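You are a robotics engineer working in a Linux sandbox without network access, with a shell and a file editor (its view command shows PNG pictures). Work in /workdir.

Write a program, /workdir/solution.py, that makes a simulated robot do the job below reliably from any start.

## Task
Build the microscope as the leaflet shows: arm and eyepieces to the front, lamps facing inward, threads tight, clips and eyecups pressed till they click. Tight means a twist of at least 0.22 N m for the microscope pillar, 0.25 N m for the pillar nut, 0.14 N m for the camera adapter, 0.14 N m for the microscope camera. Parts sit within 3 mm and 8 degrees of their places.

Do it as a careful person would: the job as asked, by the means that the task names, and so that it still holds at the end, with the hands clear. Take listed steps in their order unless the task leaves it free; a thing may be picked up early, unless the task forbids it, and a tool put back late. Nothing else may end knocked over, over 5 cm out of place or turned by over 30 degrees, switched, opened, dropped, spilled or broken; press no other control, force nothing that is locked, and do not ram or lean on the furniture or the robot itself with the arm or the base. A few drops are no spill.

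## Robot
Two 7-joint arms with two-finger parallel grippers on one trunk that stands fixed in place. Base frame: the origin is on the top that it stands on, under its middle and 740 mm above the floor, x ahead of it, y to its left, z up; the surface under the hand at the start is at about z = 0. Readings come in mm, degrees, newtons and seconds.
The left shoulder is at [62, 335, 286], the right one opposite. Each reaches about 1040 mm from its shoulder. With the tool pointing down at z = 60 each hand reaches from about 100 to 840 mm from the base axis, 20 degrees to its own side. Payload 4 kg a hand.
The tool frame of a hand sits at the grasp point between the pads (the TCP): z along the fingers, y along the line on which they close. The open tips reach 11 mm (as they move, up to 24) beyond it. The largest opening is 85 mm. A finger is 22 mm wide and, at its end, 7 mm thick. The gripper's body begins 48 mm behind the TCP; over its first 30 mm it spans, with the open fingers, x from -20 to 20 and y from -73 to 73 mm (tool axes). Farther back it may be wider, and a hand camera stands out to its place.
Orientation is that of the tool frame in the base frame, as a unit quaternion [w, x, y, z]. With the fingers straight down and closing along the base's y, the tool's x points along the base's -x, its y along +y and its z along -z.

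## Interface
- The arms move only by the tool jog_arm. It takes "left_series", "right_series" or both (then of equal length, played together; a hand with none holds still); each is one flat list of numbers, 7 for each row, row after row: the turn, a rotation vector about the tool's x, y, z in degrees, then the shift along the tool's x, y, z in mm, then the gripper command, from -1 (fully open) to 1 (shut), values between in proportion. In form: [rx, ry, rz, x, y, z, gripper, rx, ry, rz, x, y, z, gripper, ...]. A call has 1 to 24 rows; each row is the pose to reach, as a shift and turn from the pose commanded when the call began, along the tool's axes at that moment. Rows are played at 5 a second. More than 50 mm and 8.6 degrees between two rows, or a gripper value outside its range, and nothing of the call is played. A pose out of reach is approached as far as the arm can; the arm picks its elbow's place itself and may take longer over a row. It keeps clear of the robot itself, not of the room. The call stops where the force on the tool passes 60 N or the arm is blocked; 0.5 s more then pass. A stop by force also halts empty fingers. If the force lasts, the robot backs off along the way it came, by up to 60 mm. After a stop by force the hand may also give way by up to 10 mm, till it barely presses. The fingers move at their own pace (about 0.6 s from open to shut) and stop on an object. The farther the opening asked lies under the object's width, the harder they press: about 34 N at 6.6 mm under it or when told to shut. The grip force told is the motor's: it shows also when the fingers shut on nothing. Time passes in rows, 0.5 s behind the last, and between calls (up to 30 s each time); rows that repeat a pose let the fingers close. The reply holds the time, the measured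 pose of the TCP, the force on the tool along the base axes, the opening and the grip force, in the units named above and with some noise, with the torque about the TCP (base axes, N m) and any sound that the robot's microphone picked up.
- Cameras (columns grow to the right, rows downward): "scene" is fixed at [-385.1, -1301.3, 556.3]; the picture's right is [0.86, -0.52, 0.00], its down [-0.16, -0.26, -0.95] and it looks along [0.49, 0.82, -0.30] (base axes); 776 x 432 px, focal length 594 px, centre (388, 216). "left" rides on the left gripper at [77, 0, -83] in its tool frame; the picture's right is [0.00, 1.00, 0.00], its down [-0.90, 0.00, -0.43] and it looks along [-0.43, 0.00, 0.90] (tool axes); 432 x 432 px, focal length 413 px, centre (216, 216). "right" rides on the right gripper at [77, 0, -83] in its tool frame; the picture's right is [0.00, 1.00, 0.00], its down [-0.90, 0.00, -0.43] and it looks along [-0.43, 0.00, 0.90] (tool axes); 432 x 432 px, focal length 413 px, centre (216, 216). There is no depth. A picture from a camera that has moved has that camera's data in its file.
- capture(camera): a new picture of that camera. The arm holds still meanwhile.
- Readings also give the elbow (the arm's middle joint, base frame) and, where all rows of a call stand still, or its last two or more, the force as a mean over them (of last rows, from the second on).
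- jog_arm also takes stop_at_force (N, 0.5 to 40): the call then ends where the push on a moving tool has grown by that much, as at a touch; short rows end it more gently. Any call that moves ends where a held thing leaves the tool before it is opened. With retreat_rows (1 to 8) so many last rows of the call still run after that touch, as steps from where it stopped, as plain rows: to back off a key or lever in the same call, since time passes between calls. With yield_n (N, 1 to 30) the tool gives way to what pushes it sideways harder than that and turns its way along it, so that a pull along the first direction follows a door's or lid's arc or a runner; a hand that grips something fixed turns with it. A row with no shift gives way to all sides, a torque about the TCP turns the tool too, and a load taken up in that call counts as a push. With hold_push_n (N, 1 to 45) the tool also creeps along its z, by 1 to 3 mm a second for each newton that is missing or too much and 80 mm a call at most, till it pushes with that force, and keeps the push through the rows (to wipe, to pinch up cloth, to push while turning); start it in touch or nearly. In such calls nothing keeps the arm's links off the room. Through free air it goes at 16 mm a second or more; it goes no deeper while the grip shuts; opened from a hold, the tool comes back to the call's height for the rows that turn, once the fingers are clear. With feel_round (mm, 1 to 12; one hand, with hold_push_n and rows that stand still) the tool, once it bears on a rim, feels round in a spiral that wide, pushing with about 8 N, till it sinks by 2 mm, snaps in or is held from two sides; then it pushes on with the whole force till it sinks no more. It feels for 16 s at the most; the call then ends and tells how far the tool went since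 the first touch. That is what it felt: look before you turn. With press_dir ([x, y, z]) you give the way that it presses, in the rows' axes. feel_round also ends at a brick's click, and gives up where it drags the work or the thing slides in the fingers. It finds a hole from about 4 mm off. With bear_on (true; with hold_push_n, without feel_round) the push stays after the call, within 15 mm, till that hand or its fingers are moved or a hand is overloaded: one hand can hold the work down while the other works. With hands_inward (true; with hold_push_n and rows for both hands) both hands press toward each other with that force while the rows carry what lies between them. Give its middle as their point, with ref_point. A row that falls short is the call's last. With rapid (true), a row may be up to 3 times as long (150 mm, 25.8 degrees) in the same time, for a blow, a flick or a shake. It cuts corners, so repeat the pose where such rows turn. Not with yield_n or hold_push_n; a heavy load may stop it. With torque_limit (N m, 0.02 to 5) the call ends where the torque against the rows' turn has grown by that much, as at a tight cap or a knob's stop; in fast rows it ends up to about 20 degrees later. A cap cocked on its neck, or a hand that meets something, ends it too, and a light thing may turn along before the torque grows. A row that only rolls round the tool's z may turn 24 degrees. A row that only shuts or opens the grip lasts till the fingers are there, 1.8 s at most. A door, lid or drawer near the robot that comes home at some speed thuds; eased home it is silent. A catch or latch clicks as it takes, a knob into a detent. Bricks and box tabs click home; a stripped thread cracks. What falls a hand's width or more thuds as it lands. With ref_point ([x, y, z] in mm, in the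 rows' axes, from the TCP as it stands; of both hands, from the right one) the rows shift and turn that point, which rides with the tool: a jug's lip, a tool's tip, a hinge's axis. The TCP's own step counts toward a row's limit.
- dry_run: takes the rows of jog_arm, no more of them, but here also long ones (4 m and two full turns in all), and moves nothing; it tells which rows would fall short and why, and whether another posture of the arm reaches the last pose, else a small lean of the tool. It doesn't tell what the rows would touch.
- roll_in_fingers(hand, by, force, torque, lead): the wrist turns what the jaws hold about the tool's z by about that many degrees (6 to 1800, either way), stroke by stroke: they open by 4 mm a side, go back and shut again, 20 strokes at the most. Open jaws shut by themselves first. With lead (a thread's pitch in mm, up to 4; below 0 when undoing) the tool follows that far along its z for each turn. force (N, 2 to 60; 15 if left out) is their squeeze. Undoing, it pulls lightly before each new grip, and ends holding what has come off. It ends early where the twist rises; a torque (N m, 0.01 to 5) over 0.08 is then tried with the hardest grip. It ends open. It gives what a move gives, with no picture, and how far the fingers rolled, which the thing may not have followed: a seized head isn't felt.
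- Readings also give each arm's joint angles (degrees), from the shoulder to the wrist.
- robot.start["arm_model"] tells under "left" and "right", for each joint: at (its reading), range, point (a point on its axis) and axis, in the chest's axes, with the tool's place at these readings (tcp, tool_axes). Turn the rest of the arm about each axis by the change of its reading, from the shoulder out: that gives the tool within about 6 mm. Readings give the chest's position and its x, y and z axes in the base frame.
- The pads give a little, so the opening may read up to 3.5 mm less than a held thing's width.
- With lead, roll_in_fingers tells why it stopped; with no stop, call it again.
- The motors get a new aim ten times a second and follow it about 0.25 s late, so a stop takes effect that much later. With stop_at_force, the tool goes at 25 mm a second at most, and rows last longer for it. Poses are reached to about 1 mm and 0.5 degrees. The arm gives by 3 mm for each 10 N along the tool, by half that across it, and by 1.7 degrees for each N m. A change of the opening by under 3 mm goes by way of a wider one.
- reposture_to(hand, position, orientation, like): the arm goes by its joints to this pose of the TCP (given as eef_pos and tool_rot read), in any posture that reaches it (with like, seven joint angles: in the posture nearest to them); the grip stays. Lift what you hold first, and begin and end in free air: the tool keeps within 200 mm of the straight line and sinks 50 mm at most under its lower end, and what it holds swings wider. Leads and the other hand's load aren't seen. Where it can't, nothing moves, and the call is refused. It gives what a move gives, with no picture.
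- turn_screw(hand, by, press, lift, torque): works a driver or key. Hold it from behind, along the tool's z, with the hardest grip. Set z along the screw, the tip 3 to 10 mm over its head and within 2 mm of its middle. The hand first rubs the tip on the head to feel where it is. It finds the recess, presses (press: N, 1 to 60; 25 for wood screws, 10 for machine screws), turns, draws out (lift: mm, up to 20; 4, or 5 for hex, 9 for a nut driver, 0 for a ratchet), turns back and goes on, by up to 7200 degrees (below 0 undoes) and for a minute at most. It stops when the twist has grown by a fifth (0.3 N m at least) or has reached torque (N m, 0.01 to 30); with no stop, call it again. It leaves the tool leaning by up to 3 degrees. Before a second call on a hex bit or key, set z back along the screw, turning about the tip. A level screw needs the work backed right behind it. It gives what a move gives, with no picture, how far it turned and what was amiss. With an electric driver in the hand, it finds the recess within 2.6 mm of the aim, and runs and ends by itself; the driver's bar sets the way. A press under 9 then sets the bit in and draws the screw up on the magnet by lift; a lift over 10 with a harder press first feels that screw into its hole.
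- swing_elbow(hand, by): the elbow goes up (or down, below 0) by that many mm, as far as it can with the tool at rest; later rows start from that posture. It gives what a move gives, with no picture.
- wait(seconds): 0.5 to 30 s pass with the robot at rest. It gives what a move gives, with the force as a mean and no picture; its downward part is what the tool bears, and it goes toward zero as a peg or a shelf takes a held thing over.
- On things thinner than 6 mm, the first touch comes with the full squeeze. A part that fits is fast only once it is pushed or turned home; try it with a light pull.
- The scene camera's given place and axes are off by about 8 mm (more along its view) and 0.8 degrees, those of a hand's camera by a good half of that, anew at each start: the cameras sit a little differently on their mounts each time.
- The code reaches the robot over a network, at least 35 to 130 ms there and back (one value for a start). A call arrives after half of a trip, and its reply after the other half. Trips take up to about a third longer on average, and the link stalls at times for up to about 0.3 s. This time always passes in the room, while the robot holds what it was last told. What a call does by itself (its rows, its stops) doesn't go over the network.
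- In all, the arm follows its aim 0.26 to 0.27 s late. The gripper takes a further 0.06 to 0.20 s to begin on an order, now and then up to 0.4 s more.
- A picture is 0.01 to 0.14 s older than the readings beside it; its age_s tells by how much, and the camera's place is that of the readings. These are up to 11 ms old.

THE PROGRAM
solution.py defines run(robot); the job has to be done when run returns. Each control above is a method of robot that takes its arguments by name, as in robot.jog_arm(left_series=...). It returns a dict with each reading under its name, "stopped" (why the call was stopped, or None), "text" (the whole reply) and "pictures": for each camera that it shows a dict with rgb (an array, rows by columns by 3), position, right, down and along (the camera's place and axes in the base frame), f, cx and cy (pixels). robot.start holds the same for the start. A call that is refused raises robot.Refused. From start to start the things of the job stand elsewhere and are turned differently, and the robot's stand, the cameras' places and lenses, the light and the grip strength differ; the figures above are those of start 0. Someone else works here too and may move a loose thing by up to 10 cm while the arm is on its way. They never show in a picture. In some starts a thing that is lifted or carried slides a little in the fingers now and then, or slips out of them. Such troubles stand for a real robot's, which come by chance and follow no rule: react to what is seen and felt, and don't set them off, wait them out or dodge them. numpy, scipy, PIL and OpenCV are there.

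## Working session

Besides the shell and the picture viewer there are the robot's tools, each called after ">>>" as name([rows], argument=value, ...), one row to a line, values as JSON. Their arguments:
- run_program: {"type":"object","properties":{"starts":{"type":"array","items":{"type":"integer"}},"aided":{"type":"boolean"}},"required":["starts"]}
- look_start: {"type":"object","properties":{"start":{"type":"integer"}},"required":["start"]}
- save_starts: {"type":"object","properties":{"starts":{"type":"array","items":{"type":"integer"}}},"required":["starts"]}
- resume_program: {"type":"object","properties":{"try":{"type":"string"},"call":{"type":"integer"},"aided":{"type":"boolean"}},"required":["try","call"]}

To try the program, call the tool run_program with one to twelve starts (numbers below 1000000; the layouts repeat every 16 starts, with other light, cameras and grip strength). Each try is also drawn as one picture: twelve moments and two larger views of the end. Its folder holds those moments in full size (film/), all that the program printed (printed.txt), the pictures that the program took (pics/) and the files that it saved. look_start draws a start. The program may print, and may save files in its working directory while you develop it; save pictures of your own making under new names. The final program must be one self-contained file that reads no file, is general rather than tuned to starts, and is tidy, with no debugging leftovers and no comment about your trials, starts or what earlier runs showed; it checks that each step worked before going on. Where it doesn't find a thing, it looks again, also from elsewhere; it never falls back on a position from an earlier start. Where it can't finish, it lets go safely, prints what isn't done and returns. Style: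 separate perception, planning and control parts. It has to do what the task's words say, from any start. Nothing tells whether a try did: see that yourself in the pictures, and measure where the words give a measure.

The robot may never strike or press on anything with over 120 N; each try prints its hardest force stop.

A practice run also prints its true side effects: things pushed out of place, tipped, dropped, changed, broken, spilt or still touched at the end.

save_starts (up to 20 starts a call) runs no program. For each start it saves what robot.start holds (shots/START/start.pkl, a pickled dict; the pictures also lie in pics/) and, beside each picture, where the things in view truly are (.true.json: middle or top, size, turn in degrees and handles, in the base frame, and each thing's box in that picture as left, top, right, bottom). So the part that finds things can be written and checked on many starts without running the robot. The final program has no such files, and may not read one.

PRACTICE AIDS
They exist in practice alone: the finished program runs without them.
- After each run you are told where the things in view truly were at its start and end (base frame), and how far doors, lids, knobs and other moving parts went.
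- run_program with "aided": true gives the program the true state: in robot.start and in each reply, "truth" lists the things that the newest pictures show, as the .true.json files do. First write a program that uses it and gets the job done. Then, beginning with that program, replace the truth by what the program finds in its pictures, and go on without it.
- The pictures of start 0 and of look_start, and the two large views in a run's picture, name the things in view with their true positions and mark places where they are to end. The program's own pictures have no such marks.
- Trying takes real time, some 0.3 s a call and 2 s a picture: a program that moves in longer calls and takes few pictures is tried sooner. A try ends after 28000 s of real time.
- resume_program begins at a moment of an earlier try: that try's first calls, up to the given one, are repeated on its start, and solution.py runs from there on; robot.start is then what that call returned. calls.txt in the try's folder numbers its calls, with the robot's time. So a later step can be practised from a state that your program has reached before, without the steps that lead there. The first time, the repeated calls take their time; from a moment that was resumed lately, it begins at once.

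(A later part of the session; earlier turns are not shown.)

```bash
cd /workdir && cat src/36_finding.py
```

```text
@dataclass(eq=False)
class Part(Body):
    kind: str
    quality: float = 0.0

    @property
    def lean(self):
        return angle_between(self.pose[:3, 2], UP)

    @property
    def plumb(self):
        """Whether it stands square on what bears it, so that its height and its lean are known."""
        return self.lean < 0.5


def usual_pose(kind):
    """How a part stands when it is laid out: in its rack or on the desk."""
    return {'disc': shift(z=12), 'clip': shift(z=6.3), 'lamp': shift(z=3.3) @ turn('y', 3)}.get(kind, np.eye(4))


@lru_cache(maxsize=None)
def resting_poses(kind):
    """The ways in which a part may lie on a flat surface."""
    mesh, poses = MESHES[kind], []
    sideways = [(1, 0, 0)] if SYMMETRY[kind] < 360 else [(0, 1, 0), (0, -1, 0), (1, 0, 0), (-1, 0, 0)]
    for down in [(0, 0, -1), *sideways, (0, 0, 1)]:
        pose = mesh.toppled(np.array(down, float))
        if all(angle_between(pose[2, :3], known[2, :3]) > 20 for known in poses):
            poses.append(shift(*-apply(pose, mesh.mass_centre)[:2]) @ pose)
    return poses[:{'base': 1, 'sleeve': 2, 'collar': 2, 'lamp': 3}.get(kind)]


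class Volume:
    """What some views show at each point of a grid over the desk: the mean likeness to each material,
    and in the last plane whether any of them sees through that point to the desk or to a known thing."""

    CELL, LAYER, LAYERS = 3.0, 5.0, 58

    def __init__(self, views, low, high, known):
        self.low = np.array(low, float)
        self.shape = tuple(np.ceil((high - self.low)[::-1] / self.CELL).astype(int))
        self.planes = np.zeros((self.LAYERS, WOOD + 1, *self.shape), np.uint8)
        self.seen = np.zeros((self.LAYERS, *self.shape), bool)
        images = []
        for view in views:
            clear, heights = view.background(known)
            images.append((np.dstack([view.likeness[..., :WOOD], np.full_like(clear, 255), clear]), heights))
        for layer, planes in enumerate(self.planes):
            z = layer * self.LAYER
            total, clear = np.zeros((*self.shape, WOOD + 1), np.uint16), planes[-1]
            for view, (image, heights) in zip(views, images):
                window, values = self.slice_of(view, cv2.copyTo(image, (heights < z + 4).astype(np.uint8)), z)
                if values is not None:
                    total[window] += values[..., :-1]
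                    clear[window] = np.maximum(clear[window], values[..., -1])
            self.seen[layer] = total[..., -1] > 200
            planes[:WOOD] = (total[..., :-1] * (255 / np.maximum(total[..., -1:], 330, dtype=np.float32))).transpose(2, 0, 1)

    def slice_of(self, view, image, z):
        """The window of the grid that a view covers at a height, and what its image holds there."""
        corners = view.on_plane([[0, 0], [0, 1], [1, 0], [1, 1]] * view.size, z)[:, :2]
        cells = np.clip((corners - self.low) / self.CELL, 0, self.shape[::-1]).astype(int)
        (left, top), (right, bottom) = cells.min(0), cells.max(0)
        if left == right or top == bottom or view.eye[2] < z + 40:
            return None, None
        origin = np.r_[self.low + self.CELL * np.array([left, top]), z]
        lens = np.array([[view.focal, 0, view.centre[0]], [0, view.focal, view.centre[1]], [0, 0, 1]])
        warp = lens @ view.pose[:3, :3].T @ np.c_[self.CELL * np.eye(3)[:, :2], origin - view.eye]
        values = cv2.warpPerspective(image, warp, (int(right - left), int(bottom - top)),
                                     flags=cv2.INTER_LINEAR | cv2.WARP_INVERSE_MAP)
        return np.s_[top:bottom, left:right], values

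    def places(self, mask):
        return self.low + self.CELL * np.argwhere(mask)[:, ::-1]

    def footprints(self, bodies, margin=0):
        """The cells under some bodies."""
        mask = np.zeros(self.shape, np.uint8)
        for body in bodies:
            cells = np.rint((body.cloud[:, :2] - self.low) / self.CELL).astype(np.int32)
            cv2.fillConvexPoly(mask, cv2.convexHull(cells), 1)
        return cv2.distanceTransform(1 - mask, cv2.DIST_L2, 3) <= margin / self.CELL

    def mean_over(self, points, channel=-1):
        """For each place of the grid, the mean of a plane at points that lie so far from it."""
        cells = np.rint(points / [self.CELL, self.CELL, self.LAYER]).astype(int)
        rows, columns = self.shape
        total = np.zeros(self.shape, np.uint16)
        for u, v, layer in cells:
            if abs(u) < columns and abs(v) < rows and layer < self.LAYERS:
                total[max(-v, 0):rows - max(v, 0), max(-u, 0):columns - max(u, 0)] += \
                    self.planes[layer, channel, max(v, 0):rows - max(-v, 0), max(u, 0):columns - max(-u, 0)]
        return total * np.float32(1 / 255 / len(points))

    def candidates(self, kind, rest, allowed, count=15):
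        """The likeliest poses on the allowed cells, with their scores, of a part that lies as in the given pose."""
        patches, shell, core = probes(MESHES[kind], rest)
        strictness = np.clip(120 / (np.ptp(shell[:, 2]) + 5), 1, 6)     # a tall part hides what is round it
        period = SYMMETRY[kind] if rest[2, 2] ** 2 > 0.999 else 360
        yaws = np.linspace(0, period, int(np.radians(period) * np.abs(shell[:, :2]).max() / 7) + 1, endpoint=False)
        best, best_yaw = np.zeros((2, 2, *self.shape), np.float32)
        for yaw in yaws:
            turned, half = turn('z', yaw), int(yaw // 180)
            score = self.mean_over(apply(turned, shell)) ** strictness * (1 - 0.8 * self.mean_over(apply(turned, core)))
            for material, points in patches:
                score *= self.mean_over(apply(turned, points), material) ** (1 / len(patches))
            best_yaw[half, score > best[half]] = yaw
            best[half] = np.maximum(best[half], score * allowed)
        found = []
        while len(found) < count and best.max() > 0.03:
            half, v, u = peak = np.unravel_index(best.argmax(), best.shape)
            found.append((best[peak], shift(*self.low + self.CELL * np.array([u, v])) @ turn('z', best_yaw[peak]) @ rest))
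            cv2.circle(best[half], (int(u), int(v)), 5, 0, -1)
        return found

    def clutter(self, known):
        """Points on the things that aren't known, as high as they may be, and all places that they cover."""
        solid = np.logical_and.accumulate((self.planes[:, -1] < 128) | ~self.seen)
        covered = solid[0] & self.seen[0] & ~self.footprints(known, 12)
        bulky = cv2.morphologyEx(covered.astype(np.uint8), cv2.MORPH_OPEN, np.ones((4, 4), np.uint8))
        heights = cv2.dilate((solid.sum(0) * bulky).astype(np.uint8), np.ones((2, 2), np.uint8)) * self.LAYER
        lowest = cv2.erode(heights, np.ones((7, 7), np.uint8))
        sparse = np.zeros(self.shape, bool)
        sparse[::3, ::3] = True
        layers = [np.insert(self.places(sparse & (heights >= z) & (lowest < z + 10)), 2, z, axis=1)
                  for z in np.arange(10, self.LAYERS * self.LAYER + 1, 10)]
        return np.vstack(layers), self.places(covered | ~self.seen[0])


def probes(mesh, pose):
    """Patches of points on the top of a solid with their materials, points in the air round it, and points in it."""
    points, faces = mesh.scatter(2000)
    points, normals = apply(pose, points), mesh.normals[faces] @ pose[:3, :3].T
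    materials, plan = mesh.materials[faces], cKDTree(points[:, :2])
    cover = np.array([points[close, 2].max() for close in plan.query_ball_point(points[:, :2], 2)])
    order = np.argsort(-points[:, 2])
    highest = order[np.unique(np.floor(points[order, :2] / 2), axis=0, return_index=True)[1]]
    top = np.isin(np.arange(len(points)), highest) & (normals[:, 2] > -0.1) & (cover < points[:, 2] + 4)
    upper = points[:, 2] > points[top, 2].max() - 25
    patches = [(material, points[top & (materials == material) & (upper == high)])
               for material in set(materials) for high in (True, False)]
    patches = [(material, thinned(patch, 30)) for material, patch in patches if len(patch) > 0.08 * top.sum()]
    free = np.all([plan.query((points + distance * normals)[:, :2])[0] > 3.5 for distance in (5.5, 25)], axis=0)
    shell = points + 5.5 * normals
    return patches, thinned(shell[free & (shell[:, 2] > points[:, 2].min())], 70), thinned(points[top] - 2 * UP, 30)


def thinned(items, count):
    return items[np.random.default_rng(0).permutation(len(items))[:count]]


def pixel_index(pixels):
    return tuple(np.rint(pixels).astype(int).T[::-1])


def near(bodies, body, distance=200):
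    """The other bodies within a distance of one."""
    return [other for other in bodies if other is not body
            and np.linalg.norm(other.middle[:2] - body.middle[:2]) < distance + other.mesh.radius]


def colour_match(body, views, known):
    """The share of a body's surface that has the right colour in the views."""
    points, faces = body.mesh.scatter(400)
    points, normals = apply(body.pose, points), body.mesh.normals[faces] @ body.pose[:3, :3].T
    right, total = 0.0, 1e-6
    for view in views:
        pixels, _ = view.project(points)
        weights = (unit(view.eye - points) * normals).sum(1) * view.inside(pixels)
        shown = np.flatnonzero(weights > 0.2)
        shown = shown[~view.hidden(points[shown], [body, *near(known, body), *view.own_parts])]
        materials = body.mesh.materials[faces[shown]]
        likeness = view.likeness[pixel_index(pixels[shown])] / 255
        match = likeness[np.arange(len(shown)), materials]
        mirrored = np.where(materials == CHROME, likeness[:, WOOD] * (normals[shown, 2] < 0.6), 0)
        right += weights[shown] @ np.maximum(match, mirrored)
        total += weights[shown].sum()
    return right / total


def contour_match(body, views, known):
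    """The share of a body's contour that lies on edges of the views, and the share with the background beside it."""
    sums = np.full(3, 1e-6)
    for view in views:
        outline = Outline(body, view, near(known, body), 3)
        if len(outline.index):
            beside = outline.pixels + 3.5 * outline.normals
            behind = view.eye + view.rays(beside) * (outline.depths + 2 * body.mesh.radius)[:, None]
            weights = outline.weights * outline.rim * ~view.hidden(behind, [body, *view.own_parts])
            fitness = outline.nearest(np.zeros(len(weights)), 1.2)[1]
            sums += weights.sum(), weights @ fitness, weights @ view.background(known)[0][pixel_index(beside)] / 255
    return sums[1:] / max(sums[0], 40)


def views_of(body, views, known=(), count=4):
    """The views that show a body best."""
    top = np.r_[body.middle[:2], body.cloud[:, 2].max()]

    def shows(view):
        pixel, depth = view.project(body.middle)
        return depth > 60 and view.inside(pixel, 8) and not view.hidden(top[None], view.own_parts + near(known, body))[0]

    def distance(view):
        pixel, depth = view.project(body.middle)
        return depth * (1 + (np.abs(pixel - view.centre).max() / view.centre[0]) ** 4)

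    return sorted(filter(shows, views), key=distance)[:count]


def examine(kind, pose, views, known, freedom=1.0):
    """Fits a part near a pose and judges how well it explains the views.
    The freedom tells how far its height and its lean may still be off."""
    part = Part(MESHES[kind], pose, kind)
    views, others = views_of(part, views, known), near(known, part)
    turning = 250 / part.mesh.radius if SYMMETRY[kind] or 5 < part.lean < 175 else 0
    freedom *= not part.plumb
    if kind == 'lamp' and part.lean < 10:
        others.append(Body(SOCKET, level_pose(pose)))
    for _ in range(2 if views else 0):
        fit = fit_pose(part, views, [2.5, 2.5, 1.5 * freedom, 2.5 * freedom, 2.5 * freedom, turning], others)
        moved, part.pose = gap(part.pose, fit.pose), fit.pose
        edged, free = contour_match(part, views, known)
        part.quality = np.sqrt(fit.support * edged * free * colour_match(part, views, known))
        part.quality *= 1 - min(3 * sunk_share(part, others), 0.6)
        if part.quality < 0.2 or (moved[0] < 3 and moved[1] < turning + 1):
            break
    part.pose = shift(z=max(-part.cloud[:, 2].min(), 0)) @ part.pose
    return part


def polished(part, views, known):
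    """The part fitted on, free to lean on other things, for as long as that explains the views better."""
    best = part
    for _ in range(4):
        part = examine(part.kind, part.pose @ turn('x', 0.6 * part.plumb), views, known, freedom=2.5)
        if part.quality > best.quality + (0.08 if best.plumb else 0.01):
            best = part
        elif part.quality < best.quality + 0.01:
            break
    return best


def grounded(part, others):
    """The pose of a part that seems to float, let down on to what is under it."""
    points, below = part.cloud, np.vstack([[[0, 0, -1]], *(other.cloud for other in others)])
    columns = cKDTree(below[:, :2]).query_ball_point(points[:, :2], 2.5)
    gaps = [z - below[column, 2][below[column, 2] < z + 3].max(initial=0) for z, column in zip(points[:, 2], columns)]
    return shift(z=-np.clip(min(gaps), 0, 5)) @ part.pose


def sunk_share(part, others):
    """The share of a part that would be in the desk or in other things."""
    points = thinned(part.cloud, 300)
    sunk = points[:, 2] < -2.5
    for other in near(others, part, part.mesh.radius):
        sunk |= other.mesh.depths(apply(inverse(other.pose), points)) > 2.5
    return sunk.mean()


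def overlap(part, other):
    """Whether two parts claim much of the same room."""
    small, large = sorted((part.cloud, other.cloud), key=len)
    return (cKDTree(large).query(small, distance_upper_bound=3)[0] < 3).mean() > 0.4


def find_racks(parts, views):
    """The racks, found from the parts that stand in them."""
    lamps, discs, clips = ([part.pose for part in parts if part.kind == kind and part.lean < 8 and part.pose[2, 3] > least]
                           for kind, least in (('lamp', 1.5), ('disc', 8), ('clip', 5)))
    guesses = [[Body(LAMP_RACK, level_pose(lamp) @ shift(y=-y)) for lamp in lamps for y in SOCKETS],
               [Body(DISC_RACK, shift(*disc[:2, 3]) @ turn('z', heading(clip[:2, 3] - disc[:2, 3]) - heading(post)))
                for disc in discs for clip in clips for post in POSTS
                if abs(np.linalg.norm(clip[:2, 3] - disc[:2, 3]) - np.hypot(*post)) < 5]]
    racks = []
    for bodies in filter(None, guesses):
        fits = [fit_pose(body, views_of(body, views), [1, 1, 0, 0, 0, 1.5], near(parts, body), body.pose) for body in bodies]
        racks.append(Body(bodies[0].mesh, max(fits, key=lambda fit: fit.support).pose))
    return racks


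class Desk:
    """What is known of the desk: the parts, loose or built, the things that stay, and the clutter."""

    LOW, HIGH = np.array([-60, -1050]), np.array([760, 500])
    SURE, LIKELY, POSSIBLE = 0.58, 0.48, 0.36       # how well a part must explain the views

    def __init__(self, shoulders):
        self.fixtures = [Body(MAST, np.eye(4)), *(Body(PEDESTAL, shift(*shoulder[:2])) for shoulder in shoulders)]
        self.racks, self.parts, self.built = [], [], {}
        self.held = None
        self.lost, self.mistakes, self.base_in_doubt = [], [], False
        self.clutter, self.covered = np.zeros((0, 3)), np.zeros((0, 2))

    def things(self, without=()):
        return [body for body in self.fixtures + self.racks + self.parts if body not in (*without, self.held)]

    def loose(self):
        return [part for part in self.parts if part not in self.built.values() and part is not self.held]

    def missing(self):
        wanted = Counter(['base', *(step.kind for step in STEPS)])
        return wanted - Counter(part.kind for part in self.parts)

    def take_stock(self, views):
        """Finds the parts, their racks and the clutter in views of the whole desk."""
        for least, tries in ((self.SURE, 8), (self.LIKELY, 30)):
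            self.search(views, self.LOW, self.HIGH, least, tries)
        self.racks += [rack for rack in find_racks(self.loose(), views) if all(rack.mesh is not old.mesh for old in self.racks)]
        for part in self.loose():
            places = self.rack_places(part.kind)
            if places and min(gap(part.pose, place)[0] for place in places) > 6:
                self.parts.remove(part)
        self.search(views, self.LOW, self.HIGH, self.POSSIBLE, 50, fallen=True)
        clutter, self.covered = Volume(views, self.LOW, self.HIGH, self.things()).clutter(self.things())
        self.clutter = clutter[clutter[:, 0] > 110]

    def search_near(self, views, place, reach, hints=()):
        """Looks for the missing parts round a place, also where they were believed to be."""
        low, high = np.maximum(place[:2] - reach, self.LOW), np.minimum(place[:2] + reach, self.HIGH)
        if not hints:
            self.search(views, low, high, self.SURE + 0.05, 6)
        self.search(views, low, high, self.LIKELY if len(views) < 2 else self.POSSIBLE, 30, fallen=True, hints=hints)

    def search(self, views, low, high, least, tries, fallen=False, hints=()):
        """Adds the missing parts that show between two corners of the desk."""
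        missing, known = self.missing(), self.things()
        if not missing:
            return
        volume, pool = Volume(views, low, high, known), []
        for kind, count in missing.items():
            found, good = [], []
            for pose in [hint.pose for hint in hints if hint.kind == kind] + self.rack_places(kind) \
                    + self.guesses(volume, kind, fallen)[:tries]:
                found.append(examine(kind, pose, views, known))
                if found[-1].quality > 0.62 and not any(overlap(found[-1], part) for part in good):
                    good.append(found[-1])
                if len(good) == count and not fallen:
                    break
            found.sort(key=lambda part: -part.quality)
            pool += [polished(part, views, known) if fallen and rank < 4 * count and part.quality > 0.15 else part
                     for rank, part in enumerate(found)]
        for part in sorted(pool, key=lambda part: -part.quality * part.mesh.radius ** 0.1 * (1 if part.lean < 135 else 0.8)):
            rivals = self.loose() + [other for other in [*self.built.values(), *self.mistakes] if other.kind == part.kind]
            if (part.quality > least + 0.12 * (part.kind == 'clip') and self.missing()[part.kind]
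                    and not any(overlap(part, other) for other in near(rivals, part, 100))):
                self.parts.append(part)
                if part.kind == 'base':
                    self.built['base'] = part
                elif hints and not part.plumb:
                    part.pose = grounded(part, near(known, part, part.mesh.radius))

    def racks_of(self, kind):
        return [rack for rack in self.racks if rack.mesh is {'lamp': LAMP_RACK, 'clip': DISC_RACK}.get(kind)]

    def rack_places(self, kind):
        """The poses that a part may have in its rack."""
        places = [shift(y=y) for y in SOCKETS] if kind == 'lamp' else \
            [shift(*post) @ turn('z', yaw) for post in POSTS for yaw in range(0, 360, 20)]
        return [rack.pose @ place @ usual_pose(kind) for rack in self.racks_of(kind) for place in places]

    def guesses(self, volume, kind, fallen):
        """Poses at which a part may be, the likeliest first."""
        base, racks = [self.built['base']] if 'base' in self.built else [], self.racks_of(kind)
        on_base = volume.footprints(base)
        free = ~volume.footprints([part for part in self.things() if isinstance(part, Part) and part not in base
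                                   and part.cloud[:, 2].min() < 60 and part.kind != 'disc'] + self.fixtures[1:])
        options = [] if racks else [(usual_pose(kind), free & ~on_base, 1)]
        if fallen:
            regions = (0, ~on_base, 1), (20, on_base, 1), (0, volume.footprints(racks, 45) & ~on_base, 3)
            options += [(shift(z=z) @ pose, free & cells, weight) for pose in resting_poses(kind)
                        for z, cells, weight in regions if cells.any()]
        found = []
        for rest, allowed, weight in options:
            for score, pose in volume.candidates(kind, rest, allowed, 15 if fallen else 30):
                centre = apply(pose, MESHES[kind].mass_centre)
                raised = any(over(rack, centre) for rack in self.racks) and not np.allclose(rest, usual_pose(kind))
                found.append((score * weight, shift(z=3 if raised else 0) @ pose))
        return [pose for _, pose in sorted(found, key=lambda entry: -entry[0])]

    def review(self, views, wanted=None):
        """Checks the loose parts that the views show well, and forgets those that aren't there any more."""
        for part in self.loose():
            known = self.things([part])
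            showing = [view for view in views_of(part, views, known)
                       if part is wanted or shown_share(part, view, known) > 0.8]
            if showing:
                seen = examine(part.kind, part.pose, showing, known, freedom=0.4)
                if seen.quality < (0.33 if part is wanted else 0.2):
                    self.forget(part)
                elif part is wanted or gap(seen.pose, part.pose)[0] > 3 and seen.quality > self.LIKELY:
                    part.pose, part.quality = seen.pose, seen.quality

    def forget(self, part):
        self.parts.remove(part)
        self.lost.append(part.middle)

    def move_built(self, name, pose):
        """Notes a new pose of a built part, and of all that is built on it."""
        change = pose @ inverse(self.built[name].pose)
        moved = {name}
        for step in STEPS:
            if step.onto in moved and step.name in self.built:
                moved.add(step.name)
        for other in moved:
            self.built[other].pose = change @ self.built[other].pose

    def free_places(self, radius):
        """Places with nothing but the bare desk within a radius."""
        taken = cKDTree(np.vstack([self.covered, *(body.cloud[:, :2] for body in self.things())]))
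        grid = np.mgrid[90:600:30, -800:400:30].reshape(2, -1).T.astype(float)
        return grid[taken.query(grid)[0] > radius]

    def places_near(self, wish, radius, keep_off):
        """Free places for a thing with a radius, well apart and away from some points, first those near a wish."""
        places = []
        for margin, count in ((55, 5), (25, 9)):
            for place in sorted(self.free_places(radius + margin), key=lambda place: np.linalg.norm(place - wish[:2])):
                if (len(places) < count and all(np.linalg.norm(place - other) > 80 for other in places)
                        and all(np.linalg.norm(place - point[:2]) > radius + 110 for point in keep_off)):
                    places.append(place)
        return places

    def back_wall(self):
        """Points that bound the room behind the parts, which the cameras don't look at."""
        x = max([625, *(part.middle[0] for part in self.parts if part is not self.held)]) + 75
        return np.mgrid[x:x + 1, -1100:800:30, 0:720:30].reshape(3, -1).T


def over(body, point):
    local = apply(inverse(body.pose), point)
    return (local[:2] > body.mesh.low[:2]).all() and (local[:2] < body.mesh.high[:2]).all()


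def shown_share(body, view, known):
    """The share of a body that is in a view and not behind other things."""
    points = thinned(body.cloud, 60)
    return (view.inside(view.project(points)[0], 6) & ~view.hidden(points, view.own_parts + near(known, body))).mean()
```

>>> run_program(starts=[19,20,17,22,27,2], aided=true)

```text
start 19: the program ran to its end; ended at 2613 s after 1701 calls; force stops 0; side effects: wj head on the floor; picture: runs/034_start19/film.png
truly, at the start (base frame, mm): microscope base middle [338.0, -516.0, 21.0], turned -90.0 degrees; stage disc middle [206.0, -179.0, 16.0], turned -98.0 degrees; side lamp middle [333.0, -199.0, 45.0], turned -91.0 degrees; side lamp middle [403.0, -200.0, 45.0], turned -91.0 degrees; riser sleeve middle [490.0, -551.0, 52.0], turned -101.0 degrees; focus arm middle [408.0, -355.0, 30.0], turned -89.0 degrees; pillar collar middle [517.0, -145.0, 10.0], turned -68.0 degrees; zoom body middle [109.0, -516.0, 50.0], turned 64.0 degrees; viewing head middle [96.0, -764.0, 40.0], turned -37.0 degrees; relay lens middle [202.0, -518.0, 13.0], turned 69.0 degrees; eyepiece middle [189.0, -593.0, 26.0], turned -74.0 degrees; eyepiece middle [195.0, -735.0, 26.0], turned -103.0 degrees; stage clip middle [199.0, -247.0, 17.0], turned -98.0 degrees; stage clip middle [193.0, -289.0, 17.0], turned -98.0 degrees; microscope pillar middle [579.0, -401.0, 106.0], turned 158.0 degrees; pillar nut middle [205.0, -383.0, 10.0], turned 96.0 degrees
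truly, at the end (base frame, mm): microscope base middle [338.0, -516.0, 21.0], turned -90.0 degrees; stage disc middle [206.0, -179.0, 16.0], turned -98.0 degrees; side lamp middle [333.0, -199.0, 45.0], turned -91.0 degrees; riser sleeve middle [413.0, -516.0, 88.0], turned -108.0 degrees; focus arm middle [363.0, -516.0, 170.0], turned -90.0 degrees; pillar collar middle [413.0, -516.0, 210.0], turned -75.0 degrees; zoom body middle [318.0, -516.0, 158.0], turned 139.0 degrees; relay lens middle [202.0, -518.0, 13.0], turned 69.0 degrees; eyepiece middle [189.0, -593.0, 26.0], turned -74.0 degrees; eyepiece middle [195.0, -735.0, 26.0], turned -103.0 degrees; stage clip middle [199.0, -247.0, 17.0], turned -98.0 degrees; stage clip middle [193.0, -289.0, 17.0], turned -98.0 degrees; microscope pillar middle [413.0, -516.0, 126.0], turned 175.0 degrees; pillar nut middle [413.0, -516.0, 230.0], turned 58.0 degrees; camera adapter middle [395.0, -688.0, 22.0], turned 106.0 degrees; microscope camera middle [309.0, -669.0, 23.0], turned -179.0 degrees
Trying to fit the viewing head: the right arm was stopped: stopped in row 11 (right hand): the held thing left the tool; the commanded pose is now the measured one.
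Trying to fit the viewing head: the head is not to be seen.
Trying to fit the viewing head: the head is not to be seen.
Trying to fit the viewing head: the head is not to be seen.
Trying to fit the viewing head: the head is not to be seen.
Trying to fit the viewing head: the head is not to be seen.
Trying to fit the viewing head: the head is not to be seen.
Trying to fit the viewing head: the head is not to be seen.
Trying to fit the viewing head: the head is not to be seen.
Giving up: dev: too many troubles.
Not done: fit the viewing head, straighten the viewing head, fit the relay lens, fit the camera adapter, fit the camera, turn the head to the front after the camera, fit the first eyepiece, fit the second eyepiece, fit the first eyecup, make sure that the first eyecup holds, fit the second eyecup, make sure that the second eyecup holds, turn the head to the front after the second eyecup, make sure that the pillar and its nut are tight.

start 20: the program ran to its end; ended at 2801 s after 2107 calls; force stops 0; side effects: none; picture: runs/034_start20/film.png
truly, at the start (base frame, mm): microscope base middle [324.0, -408.0, 21.0], turned -93.0 degrees; stage disc middle [288.0, -58.0, 16.0], turned -82.0 degrees; side lamp middle [540.0, -213.0, 45.0], turned -109.0 degrees; side lamp middle [606.0, -236.0, 45.0], turned -109.0 degrees; riser sleeve middle [584.0, -128.0, 52.0], turned 99.0 degrees; focus arm middle [397.0, -249.0, 30.0], turned -90.0 degrees; pillar collar middle [541.0, -23.0, 10.0], turned -147.0 degrees; zoom body middle [107.0, -725.0, 50.0], turned 32.0 degrees; viewing head middle [338.0, -576.0, 40.0], turned -88.0 degrees; relay lens middle [100.0, -432.0, 13.0], turned 108.0 degrees; eyepiece middle [252.0, -560.0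, 26.0], turned -86.0 degrees; eyepiece middle [261.0, -668.0, 26.0], turned -100.0 degrees; stage clip middle [300.0, -125.0, 17.0], turned -82.0 degrees; stage clip middle [305.0, -166.0, 17.0], turned -82.0 degrees; microscope pillar middle [473.0, -500.0, 106.0], turned 8.0 degrees; pillar nut middle [237.0, -261.0, 10.0], turned 163.0 degrees
truly, at the end (base frame, mm): microscope base middle [324.0, -408.0, 21.0], turned -93.0 degrees; stage disc middle [288.0, -58.0, 16.0], turned -82.0 degrees; side lamp middle [606.0, -236.0, 45.0], turned -109.0 degrees; riser sleeve middle [399.0, -412.0, 88.0], turned 52.0 degrees; focus arm middle [349.0, -406.0, 170.0], turned -95.0 degrees; pillar collar middle [399.0, -411.0, 210.0], turned -159.0 degrees; zoom body middle [305.0, -402.0, 158.0], turned 132.0 degrees; viewing head middle [289.0, -398.0, 237.0], turned -101.0 degrees; eyepiece middle [252.0, -560.0, 26.0], turned -86.0 degrees; eyepiece middle [261.0, -668.0, 26.0], turned -100.0 degrees; stage clip middle [300.0, -125.0, 17.0], turned -82.0 degrees; stage clip middle [305.0, -166.0, 17.0], turned -82.0 degrees; microscope pillar middle [399.0, -411.0, 126.0], turned 146.0 degrees; pillar nut middle [399.0, -411.0, 230.0], turned 124.0 degrees; camera adapter middle [313.0, -403.0, 275.0], turned 12.0 degrees; microscope camera middle [313.0, -403.0, 314.0], turned 179.0 degrees
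The sleeve has slid in the fingers by 13 mm and 3 degrees.
Trying to fit the camera adapter: the adapter has slipped out of the fingers.
Trying to turn the head to the front after the camera: the viewing head stays askew.
Trying to turn the head to the front after the camera: the viewing head stays askew.
Trying to turn the head to the front after the camera: the viewing head stays askew.
Trying to turn the head to the front after the camera: the viewing head stays askew.
Trying to turn the head to the front after the camera: the viewing head stays askew.
Trying to turn the head to the front after the camera: the viewing head stays askew.
Trying to turn the head to the front after the camera: the viewing head stays askew.
Trying to turn the head to the front after the camera: the viewing head stays askew.
Giving up: dev: too many troubles.
Not done: turn the head to the front after the camera, fit the first eyepiece, fit the second eyepiece, fit the first eyecup, make sure that the first eyecup holds, fit the second eyecup, make sure that the second eyecup holds, turn the head to the front after the second eyecup, make sure that the pillar and its nut are tight.

start 17: the program ran to its end; ended at 2684 s after 2042 calls; force stops 0; side effects: none; picture: runs/034_start17/film.png
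truly, at the start (base frame, mm): microscope base middle [288.0, -266.0, 21.0], turned -90.0 degrees; stage disc middle [124.0, 14.0, 16.0], turned -106.0 degrees; side lamp middle [363.0, 8.0, 45.0], turned -90.0 degrees; side lamp middle [433.0, 8.0, 45.0], turned -90.0 degrees; riser sleeve middle [446.0, -258.0, 52.0], turned 17.0 degrees; focus arm middle [391.0, -113.0, 30.0], turned -90.0 degrees; viewing head middle [338.0, -441.0, 40.0], turned 94.0 degrees; relay lens middle [228.0, -439.0, 13.0], turned 138.0 degrees; eyepiece middle [116.0, -439.0, 26.0], turned -63.0 degrees; eyepiece middle [209.0, -490.0, 26.0], turned -127.0 degrees; stage clip middle [107.0, -52.0, 17.0], turned -106.0 degrees; stage clip middle [95.0, -93.0, 17.0], turned -106.0 degrees; microscope pillar middle [518.0, -4.0, 106.0], turned 166.0 degrees; pillar nut middle [520.0, 63.0, 10.0], turned 172.0 degrees; camera adapter middle [266.0, -597.0, 22.0], turned -114.0 degrees; microscope camera middle [434.0, -508.0, 23.0], turned 15.0 degrees
truly, at the end (base frame, mm): microscope base middle [288.0, -266.0, 21.0], turned -90.0 degrees; stage disc middle [124.0, 14.0, 16.0], turned -106.0 degrees; side lamp middle [363.0, 8.0, 45.0], turned -90.0 degrees; side lamp middle [433.0, 8.0, 45.0], turned -90.0 degrees; riser sleeve middle [363.0, -266.0, 88.0], turned 9.0 degrees; focus arm middle [312.0, -265.0, 170.0], turned -91.0 degrees; pillar collar middle [363.0, -266.0, 210.0], turned -136.0 degrees; zoom body middle [268.0, -264.0, 158.0], turned -166.0 degrees; viewing head middle [252.0, -261.0, 237.0], turned -99.0 degrees; relay lens middle [276.0, -265.0, 261.0], turned 66.0 degrees; eyepiece middle [116.0, -439.0, 26.0], turned -63.0 degrees; eyepiece middle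 [209.0, -490.0, 26.0], turned -127.0 degrees; stage clip middle [107.0, -52.0, 17.0], turned -106.0 degrees; stage clip middle [95.0, -93.0, 17.0], turned -106.0 degrees; microscope pillar middle [363.0, -266.0, 126.0], turned 166.0 degrees; pillar nut middle [363.0, -266.0, 230.0], turned 133.0 degrees
Trying to turn the head to the front after the camera: the viewing head stays askew.
Trying to turn the head to the front after the camera: the viewing head stays askew.
Trying to turn the head to the front after the camera: the viewing head stays askew.
Trying to turn the head to the front after the camera: the viewing head stays askew.
Trying to turn the head to the front after the camera: the viewing head stays askew.
Trying to turn the head to the front after the camera: the viewing head stays askew.
Trying to turn the head to the front after the camera: the viewing head stays askew.
Trying to turn the head to the front after the camera: the viewing head stays askew.
Trying to turn the head to the front after the camera: the viewing head stays askew.
Giving up: dev: too many troubles.
Not done: turn the head to the front after the camera, fit the first eyepiece, fit the second eyepiece, fit the first eyecup, make sure that the first eyecup holds, fit the second eyecup, make sure that the second eyecup holds, turn the head to the front after the second eyecup, make sure that the pillar and its nut are tight.

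start 22: the program ran to its end; ended at 2988 s after 2198 calls; force stops 0; side effects: none; picture: runs/034_start22/film.png
truly, at the start (base frame, mm): microscope base middle [363.0, -16.0, 21.0], turned -91.0 degrees; stage disc middle [214.0, 316.0, 16.0], turned -71.0 degrees; side lamp middle [469.0, 264.0, 45.0], turned -92.0 degrees; side lamp middle [539.0, 261.0, 45.0], turned -92.0 degrees; riser sleeve middle [268.0, 143.0, 52.0], turned 59.0 degrees; focus arm middle [393.0, 146.0, 30.0], turned -93.0 degrees; pillar collar middle [118.0, 48.0, 10.0], turned -37.0 degrees; zoom body middle [144.0, -42.0, 50.0], turned 143.0 degrees; viewing head middle [381.0, -181.0, 40.0], turned -91.0 degrees; relay lens middle [135.0, -178.0, 13.0], turned -97.0 degrees; eyepiece middle [281.0, -179.0, 26.0], turned -117.0 degrees; eyepiece middle [237.0, -336.0, 26.0], turned -71.0 degrees; stage clip middle [238.0, 252.0, 17.0], turned -71.0 degrees; microscope pillar middle [520.0, 165.0, 106.0], turned 62.0 degrees; pillar nut middle [345.0, 242.0, 10.0], turned -114.0 degrees; camera adapter middle [471.0, -172.0, 22.0], turned 21.0 degrees
truly, at the end (base frame, mm): microscope base middle [363.0, -15.0, 21.0], turned -91.0 degrees; stage disc middle [214.0, 316.0, 16.0], turned -71.0 degrees; side lamp middle [469.0, 264.0, 45.0], turned -92.0 degrees; riser sleeve middle [438.0, -17.0, 88.0], turned -162.0 degrees; focus arm middle [386.0, -12.0, 170.0], turned -95.0 degrees; pillar collar middle [437.0, -17.0, 210.0], turned -113.0 degrees; zoom body middle [343.0, -8.0, 158.0], turned -175.0 degrees; viewing head middle [327.0, -4.0, 237.0], turned -102.0 degrees; eyepiece middle [281.0, -179.0, 26.0], turned -117.0 degrees; eyepiece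 middle [237.0, -336.0, 26.0], turned -71.0 degrees; stage clip middle [238.0, 252.0, 17.0], turned -71.0 degrees; stage clip middle [251.0, 212.0, 17.0], turned -71.0 degrees; microscope pillar middle [438.0, -17.0, 126.0], turned 58.0 degrees; pillar nut middle [438.0, -17.0, 230.0], turned 174.0 degrees; camera adapter middle [351.0, -9.0, 275.0], turned 79.0 degrees; microscope camera middle [351.0, -9.0, 314.0], turned 180.0 degrees
Trying to fit the zoom body: a part has been moved.
The zoom has slid in the fingers by 14 mm and 1 degrees.
Trying to turn the head to the front after the camera: the viewing head stays askew.
Trying to turn the head to the front after the camera: the viewing head stays askew.
Trying to turn the head to the front after the camera: the viewing head stays askew.
Trying to turn the head to the front after the camera: the viewing head stays askew.
Trying to turn the head to the front after the camera: the viewing head stays askew.
Trying to turn the head to the front after the camera: the viewing head stays askew.
Trying to turn the head to the front after the camera: the viewing head stays askew.
Trying to turn the head to the front after the camera: the viewing head stays askew.
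Giving up: dev: too many troubles.
Not done: turn the head to the front after the camera, fit the first eyepiece, fit the second eyepiece, fit the first eyecup, make sure that the first eyecup holds, fit the second eyecup, make sure that the second eyecup holds, turn the head to the front after the second eyecup, make sure that the pillar and its nut are tight.

start 27: the program ran to its end; ended at 2826 s after 2088 calls; force stops 0; side effects: none; picture: runs/034_start27/film.png
truly, at the start (base frame, mm): microscope base middle [338.0, -16.0, 21.0], turned -90.0 degrees; side lamp middle [450.0, 262.0, 45.0], turned -91.0 degrees; side lamp middle [520.0, 261.0, 45.0], turned -91.0 degrees; riser sleeve middle [585.0, 152.0, 52.0], turned -143.0 degrees; focus arm middle [430.0, 144.0, 30.0], turned -89.0 degrees; pillar collar middle [135.0, -83.0, 10.0], turned 34.0 degrees; viewing head middle [382.0, -176.0, 40.0], turned -90.0 degrees; relay lens middle [332.0, -361.0, 13.0], turned -167.0 degrees; eyepiece middle [222.0, -148.0, 26.0], turned -114.0 degrees; eyepiece middle [233.0, -316.0, 26.0], turned -77.0 degrees; stage clip middle [165.0, 126.0, 17.0], turned -78.0 degrees; microscope pillar middle [485.0, -209.0, 106.0], turned -33.0 degrees; pillar nut middle [369.0, 351.0, 10.0], turned -138.0 degrees; camera adapter middle [453.0, -342.0, 22.0], turned -110.0 degrees; microscope camera middle [175.0, -215.0, 23.0], turned 163.0 degrees; eyecup middle [322.0, -264.0, 9.0], turned -110.0 degrees
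truly, at the end (base frame, mm): microscope base middle [338.0, -16.0, 21.0], turned -90.0 degrees; stage disc middle [141.0, 234.0, 16.0], turned -78.0 degrees; side lamp middle [450.0, 262.0, 45.0], turned -91.0 degrees; side lamp middle [520.0, 261.0, 45.0], turned -91.0 degrees; riser sleeve middle [413.0, -16.0, 88.0], turned -14.0 degrees; focus arm middle [362.0, -16.0, 170.0], turned -91.0 degrees; pillar collar middle [413.0, -16.0, 210.0], turned 145.0 degrees; zoom body middle [317.0, -15.0, 158.0], turned 34.0 degrees; viewing head middle [301.0, -12.0, 237.0], turned -99.0 degrees; eyepiece middle [222.0, -148.0, 26.0], turned -114.0 degrees; eyepiece middle [233.0, -316.0, 26.0], turned -77.0 degrees; stage clip middle [156.0, 168.0, 17.0], turned -78.0 degrees; stage clip middle [165.0, 126.0, 17.0], turned -78.0 degrees; microscope pillar middle [413.0, -16.0, 126.0], turned 102.0 degrees; pillar nut middle [413.0, -16.0, 230.0], turned -176.0 degrees; camera adapter middle [325.0, -16.0, 275.0], turned -49.0 degrees
Trying to turn the head to the front after the camera: the viewing head stays askew.
Trying to turn the head to the front after the camera: the viewing head stays askew.
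Trying to turn the head to the front after the camera: the viewing head stays askew.
Trying to turn the head to the front after the camera: the viewing head stays askew.
Trying to turn the head to the front after the camera: the viewing head stays askew.
Trying to turn the head to the front after the camera: the viewing head stays askew.
Trying to turn the head to the front after the camera: the viewing head stays askew.
Trying to turn the head to the front after the camera: the viewing head stays askew.
Trying to turn the head to the front after the camera: the viewing head stays askew.
Giving up: dev: too many troubles.
Not done: turn the head to the front after the camera, fit the first eyepiece, fit the second eyepiece, fit the first eyecup, make sure that the first eyecup holds, fit the second eyecup, make sure that the second eyecup holds, turn the head to the front after the second eyecup, make sure that the pillar and its nut are tight.

start 2: the program ran to its end; ended at 2996 s after 2131 calls; force stops 0; side effects: none; picture: runs/034_start2/film.png
truly, at the start (base frame, mm): microscope base middle [341.0, -9.0, 21.0], turned -89.0 degrees; stage disc middle [265.0, 267.0, 16.0], turned -95.0 degrees; side lamp middle [435.0, 263.0, 45.0], turned -92.0 degrees; side lamp middle [505.0, 261.0, 45.0], turned -92.0 degrees; riser sleeve middle [484.0, -243.0, 52.0], turned 107.0 degrees; focus arm middle [397.0, 151.0, 30.0], turned -90.0 degrees; pillar collar middle [340.0, 253.0, 10.0], turned -94.0 degrees; zoom body middle [148.0, 75.0, 50.0], turned -118.0 degrees; viewing head middle [342.0, -187.0, 40.0], turned 97.0 degrees; eyepiece middle [145.0, -172.0, 26.0], turned -83.0 degrees; eyepiece middle [245.0, -193.0, 26.0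], turned -76.0 degrees; stage clip middle [261.0, 199.0, 17.0], turned -95.0 degrees; stage clip middle [257.0, 157.0, 17.0], turned -95.0 degrees; microscope pillar middle [631.0, 204.0, 106.0], turned -118.0 degrees; camera adapter middle [326.0, -341.0, 22.0], turned -179.0 degrees; microscope camera middle [411.0, -361.0, 23.0], turned -109.0 degrees
truly, at the end (base frame, mm): microscope base middle [341.0, -9.0, 21.0], turned -89.0 degrees; stage disc middle [265.0, 267.0, 16.0], turned -95.0 degrees; side lamp middle [505.0, 261.0, 45.0], turned -92.0 degrees; riser sleeve middle [416.0, -9.0, 88.0], turned -9.0 degrees; focus arm middle [365.0, -4.0, 170.0], turned -95.0 degrees; pillar collar middle [416.0, -9.0, 210.0], turned -135.0 degrees; zoom body middle [321.0, 0.0, 158.0], turned -163.0 degrees; viewing head middle [305.0, 5.0, 237.0], turned -105.0 degrees; relay lens middle [330.0, -1.0, 261.0], turned 135.0 degrees; eyepiece middle [145.0, -172.0, 26.0], turned -83.0 degrees; eyepiece middle [245.0, -193.0, 26.0], turned -76.0 degrees; stage clip middle [261.0, 199.0, 17.0], turned -95.0 degrees; stage clip middle [257.0, 157.0, 17.0], turned -95.0 degrees; microscope pillar middle [416.0, -8.0, 126.0], turned -27.0 degrees; pillar nut middle [416.0, -8.0, 230.0], turned -97.0 degrees; camera adapter middle [329.0, -2.0, 275.0], turned -170.0 degrees
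Trying to fit the focus arm: a part has been moved.
Trying to turn the head to the front after the camera: the viewing head stays askew.
Trying to turn the head to the front after the camera: the viewing head stays askew.
Trying to turn the head to the front after the camera: the viewing head stays askew.
Trying to turn the head to the front after the camera: the viewing head stays askew.
Trying to turn the head to the front after the camera: the viewing head stays askew.
Trying to turn the head to the front after the camera: the viewing head stays askew.
Trying to turn the head to the front after the camera: the viewing head stays askew.
Trying to turn the head to the front after the camera: the viewing head stays askew.
Giving up: dev: too many troubles.
Not done: turn the head to the front after the camera, fit the first eyepiece, fit the second eyepiece, fit the first eyecup, make sure that the first eyecup holds, fit the second eyecup, make sure that the second eyecup holds, turn the head to the front after the second eyecup, make sure that the pillar and its nut are tight.
```

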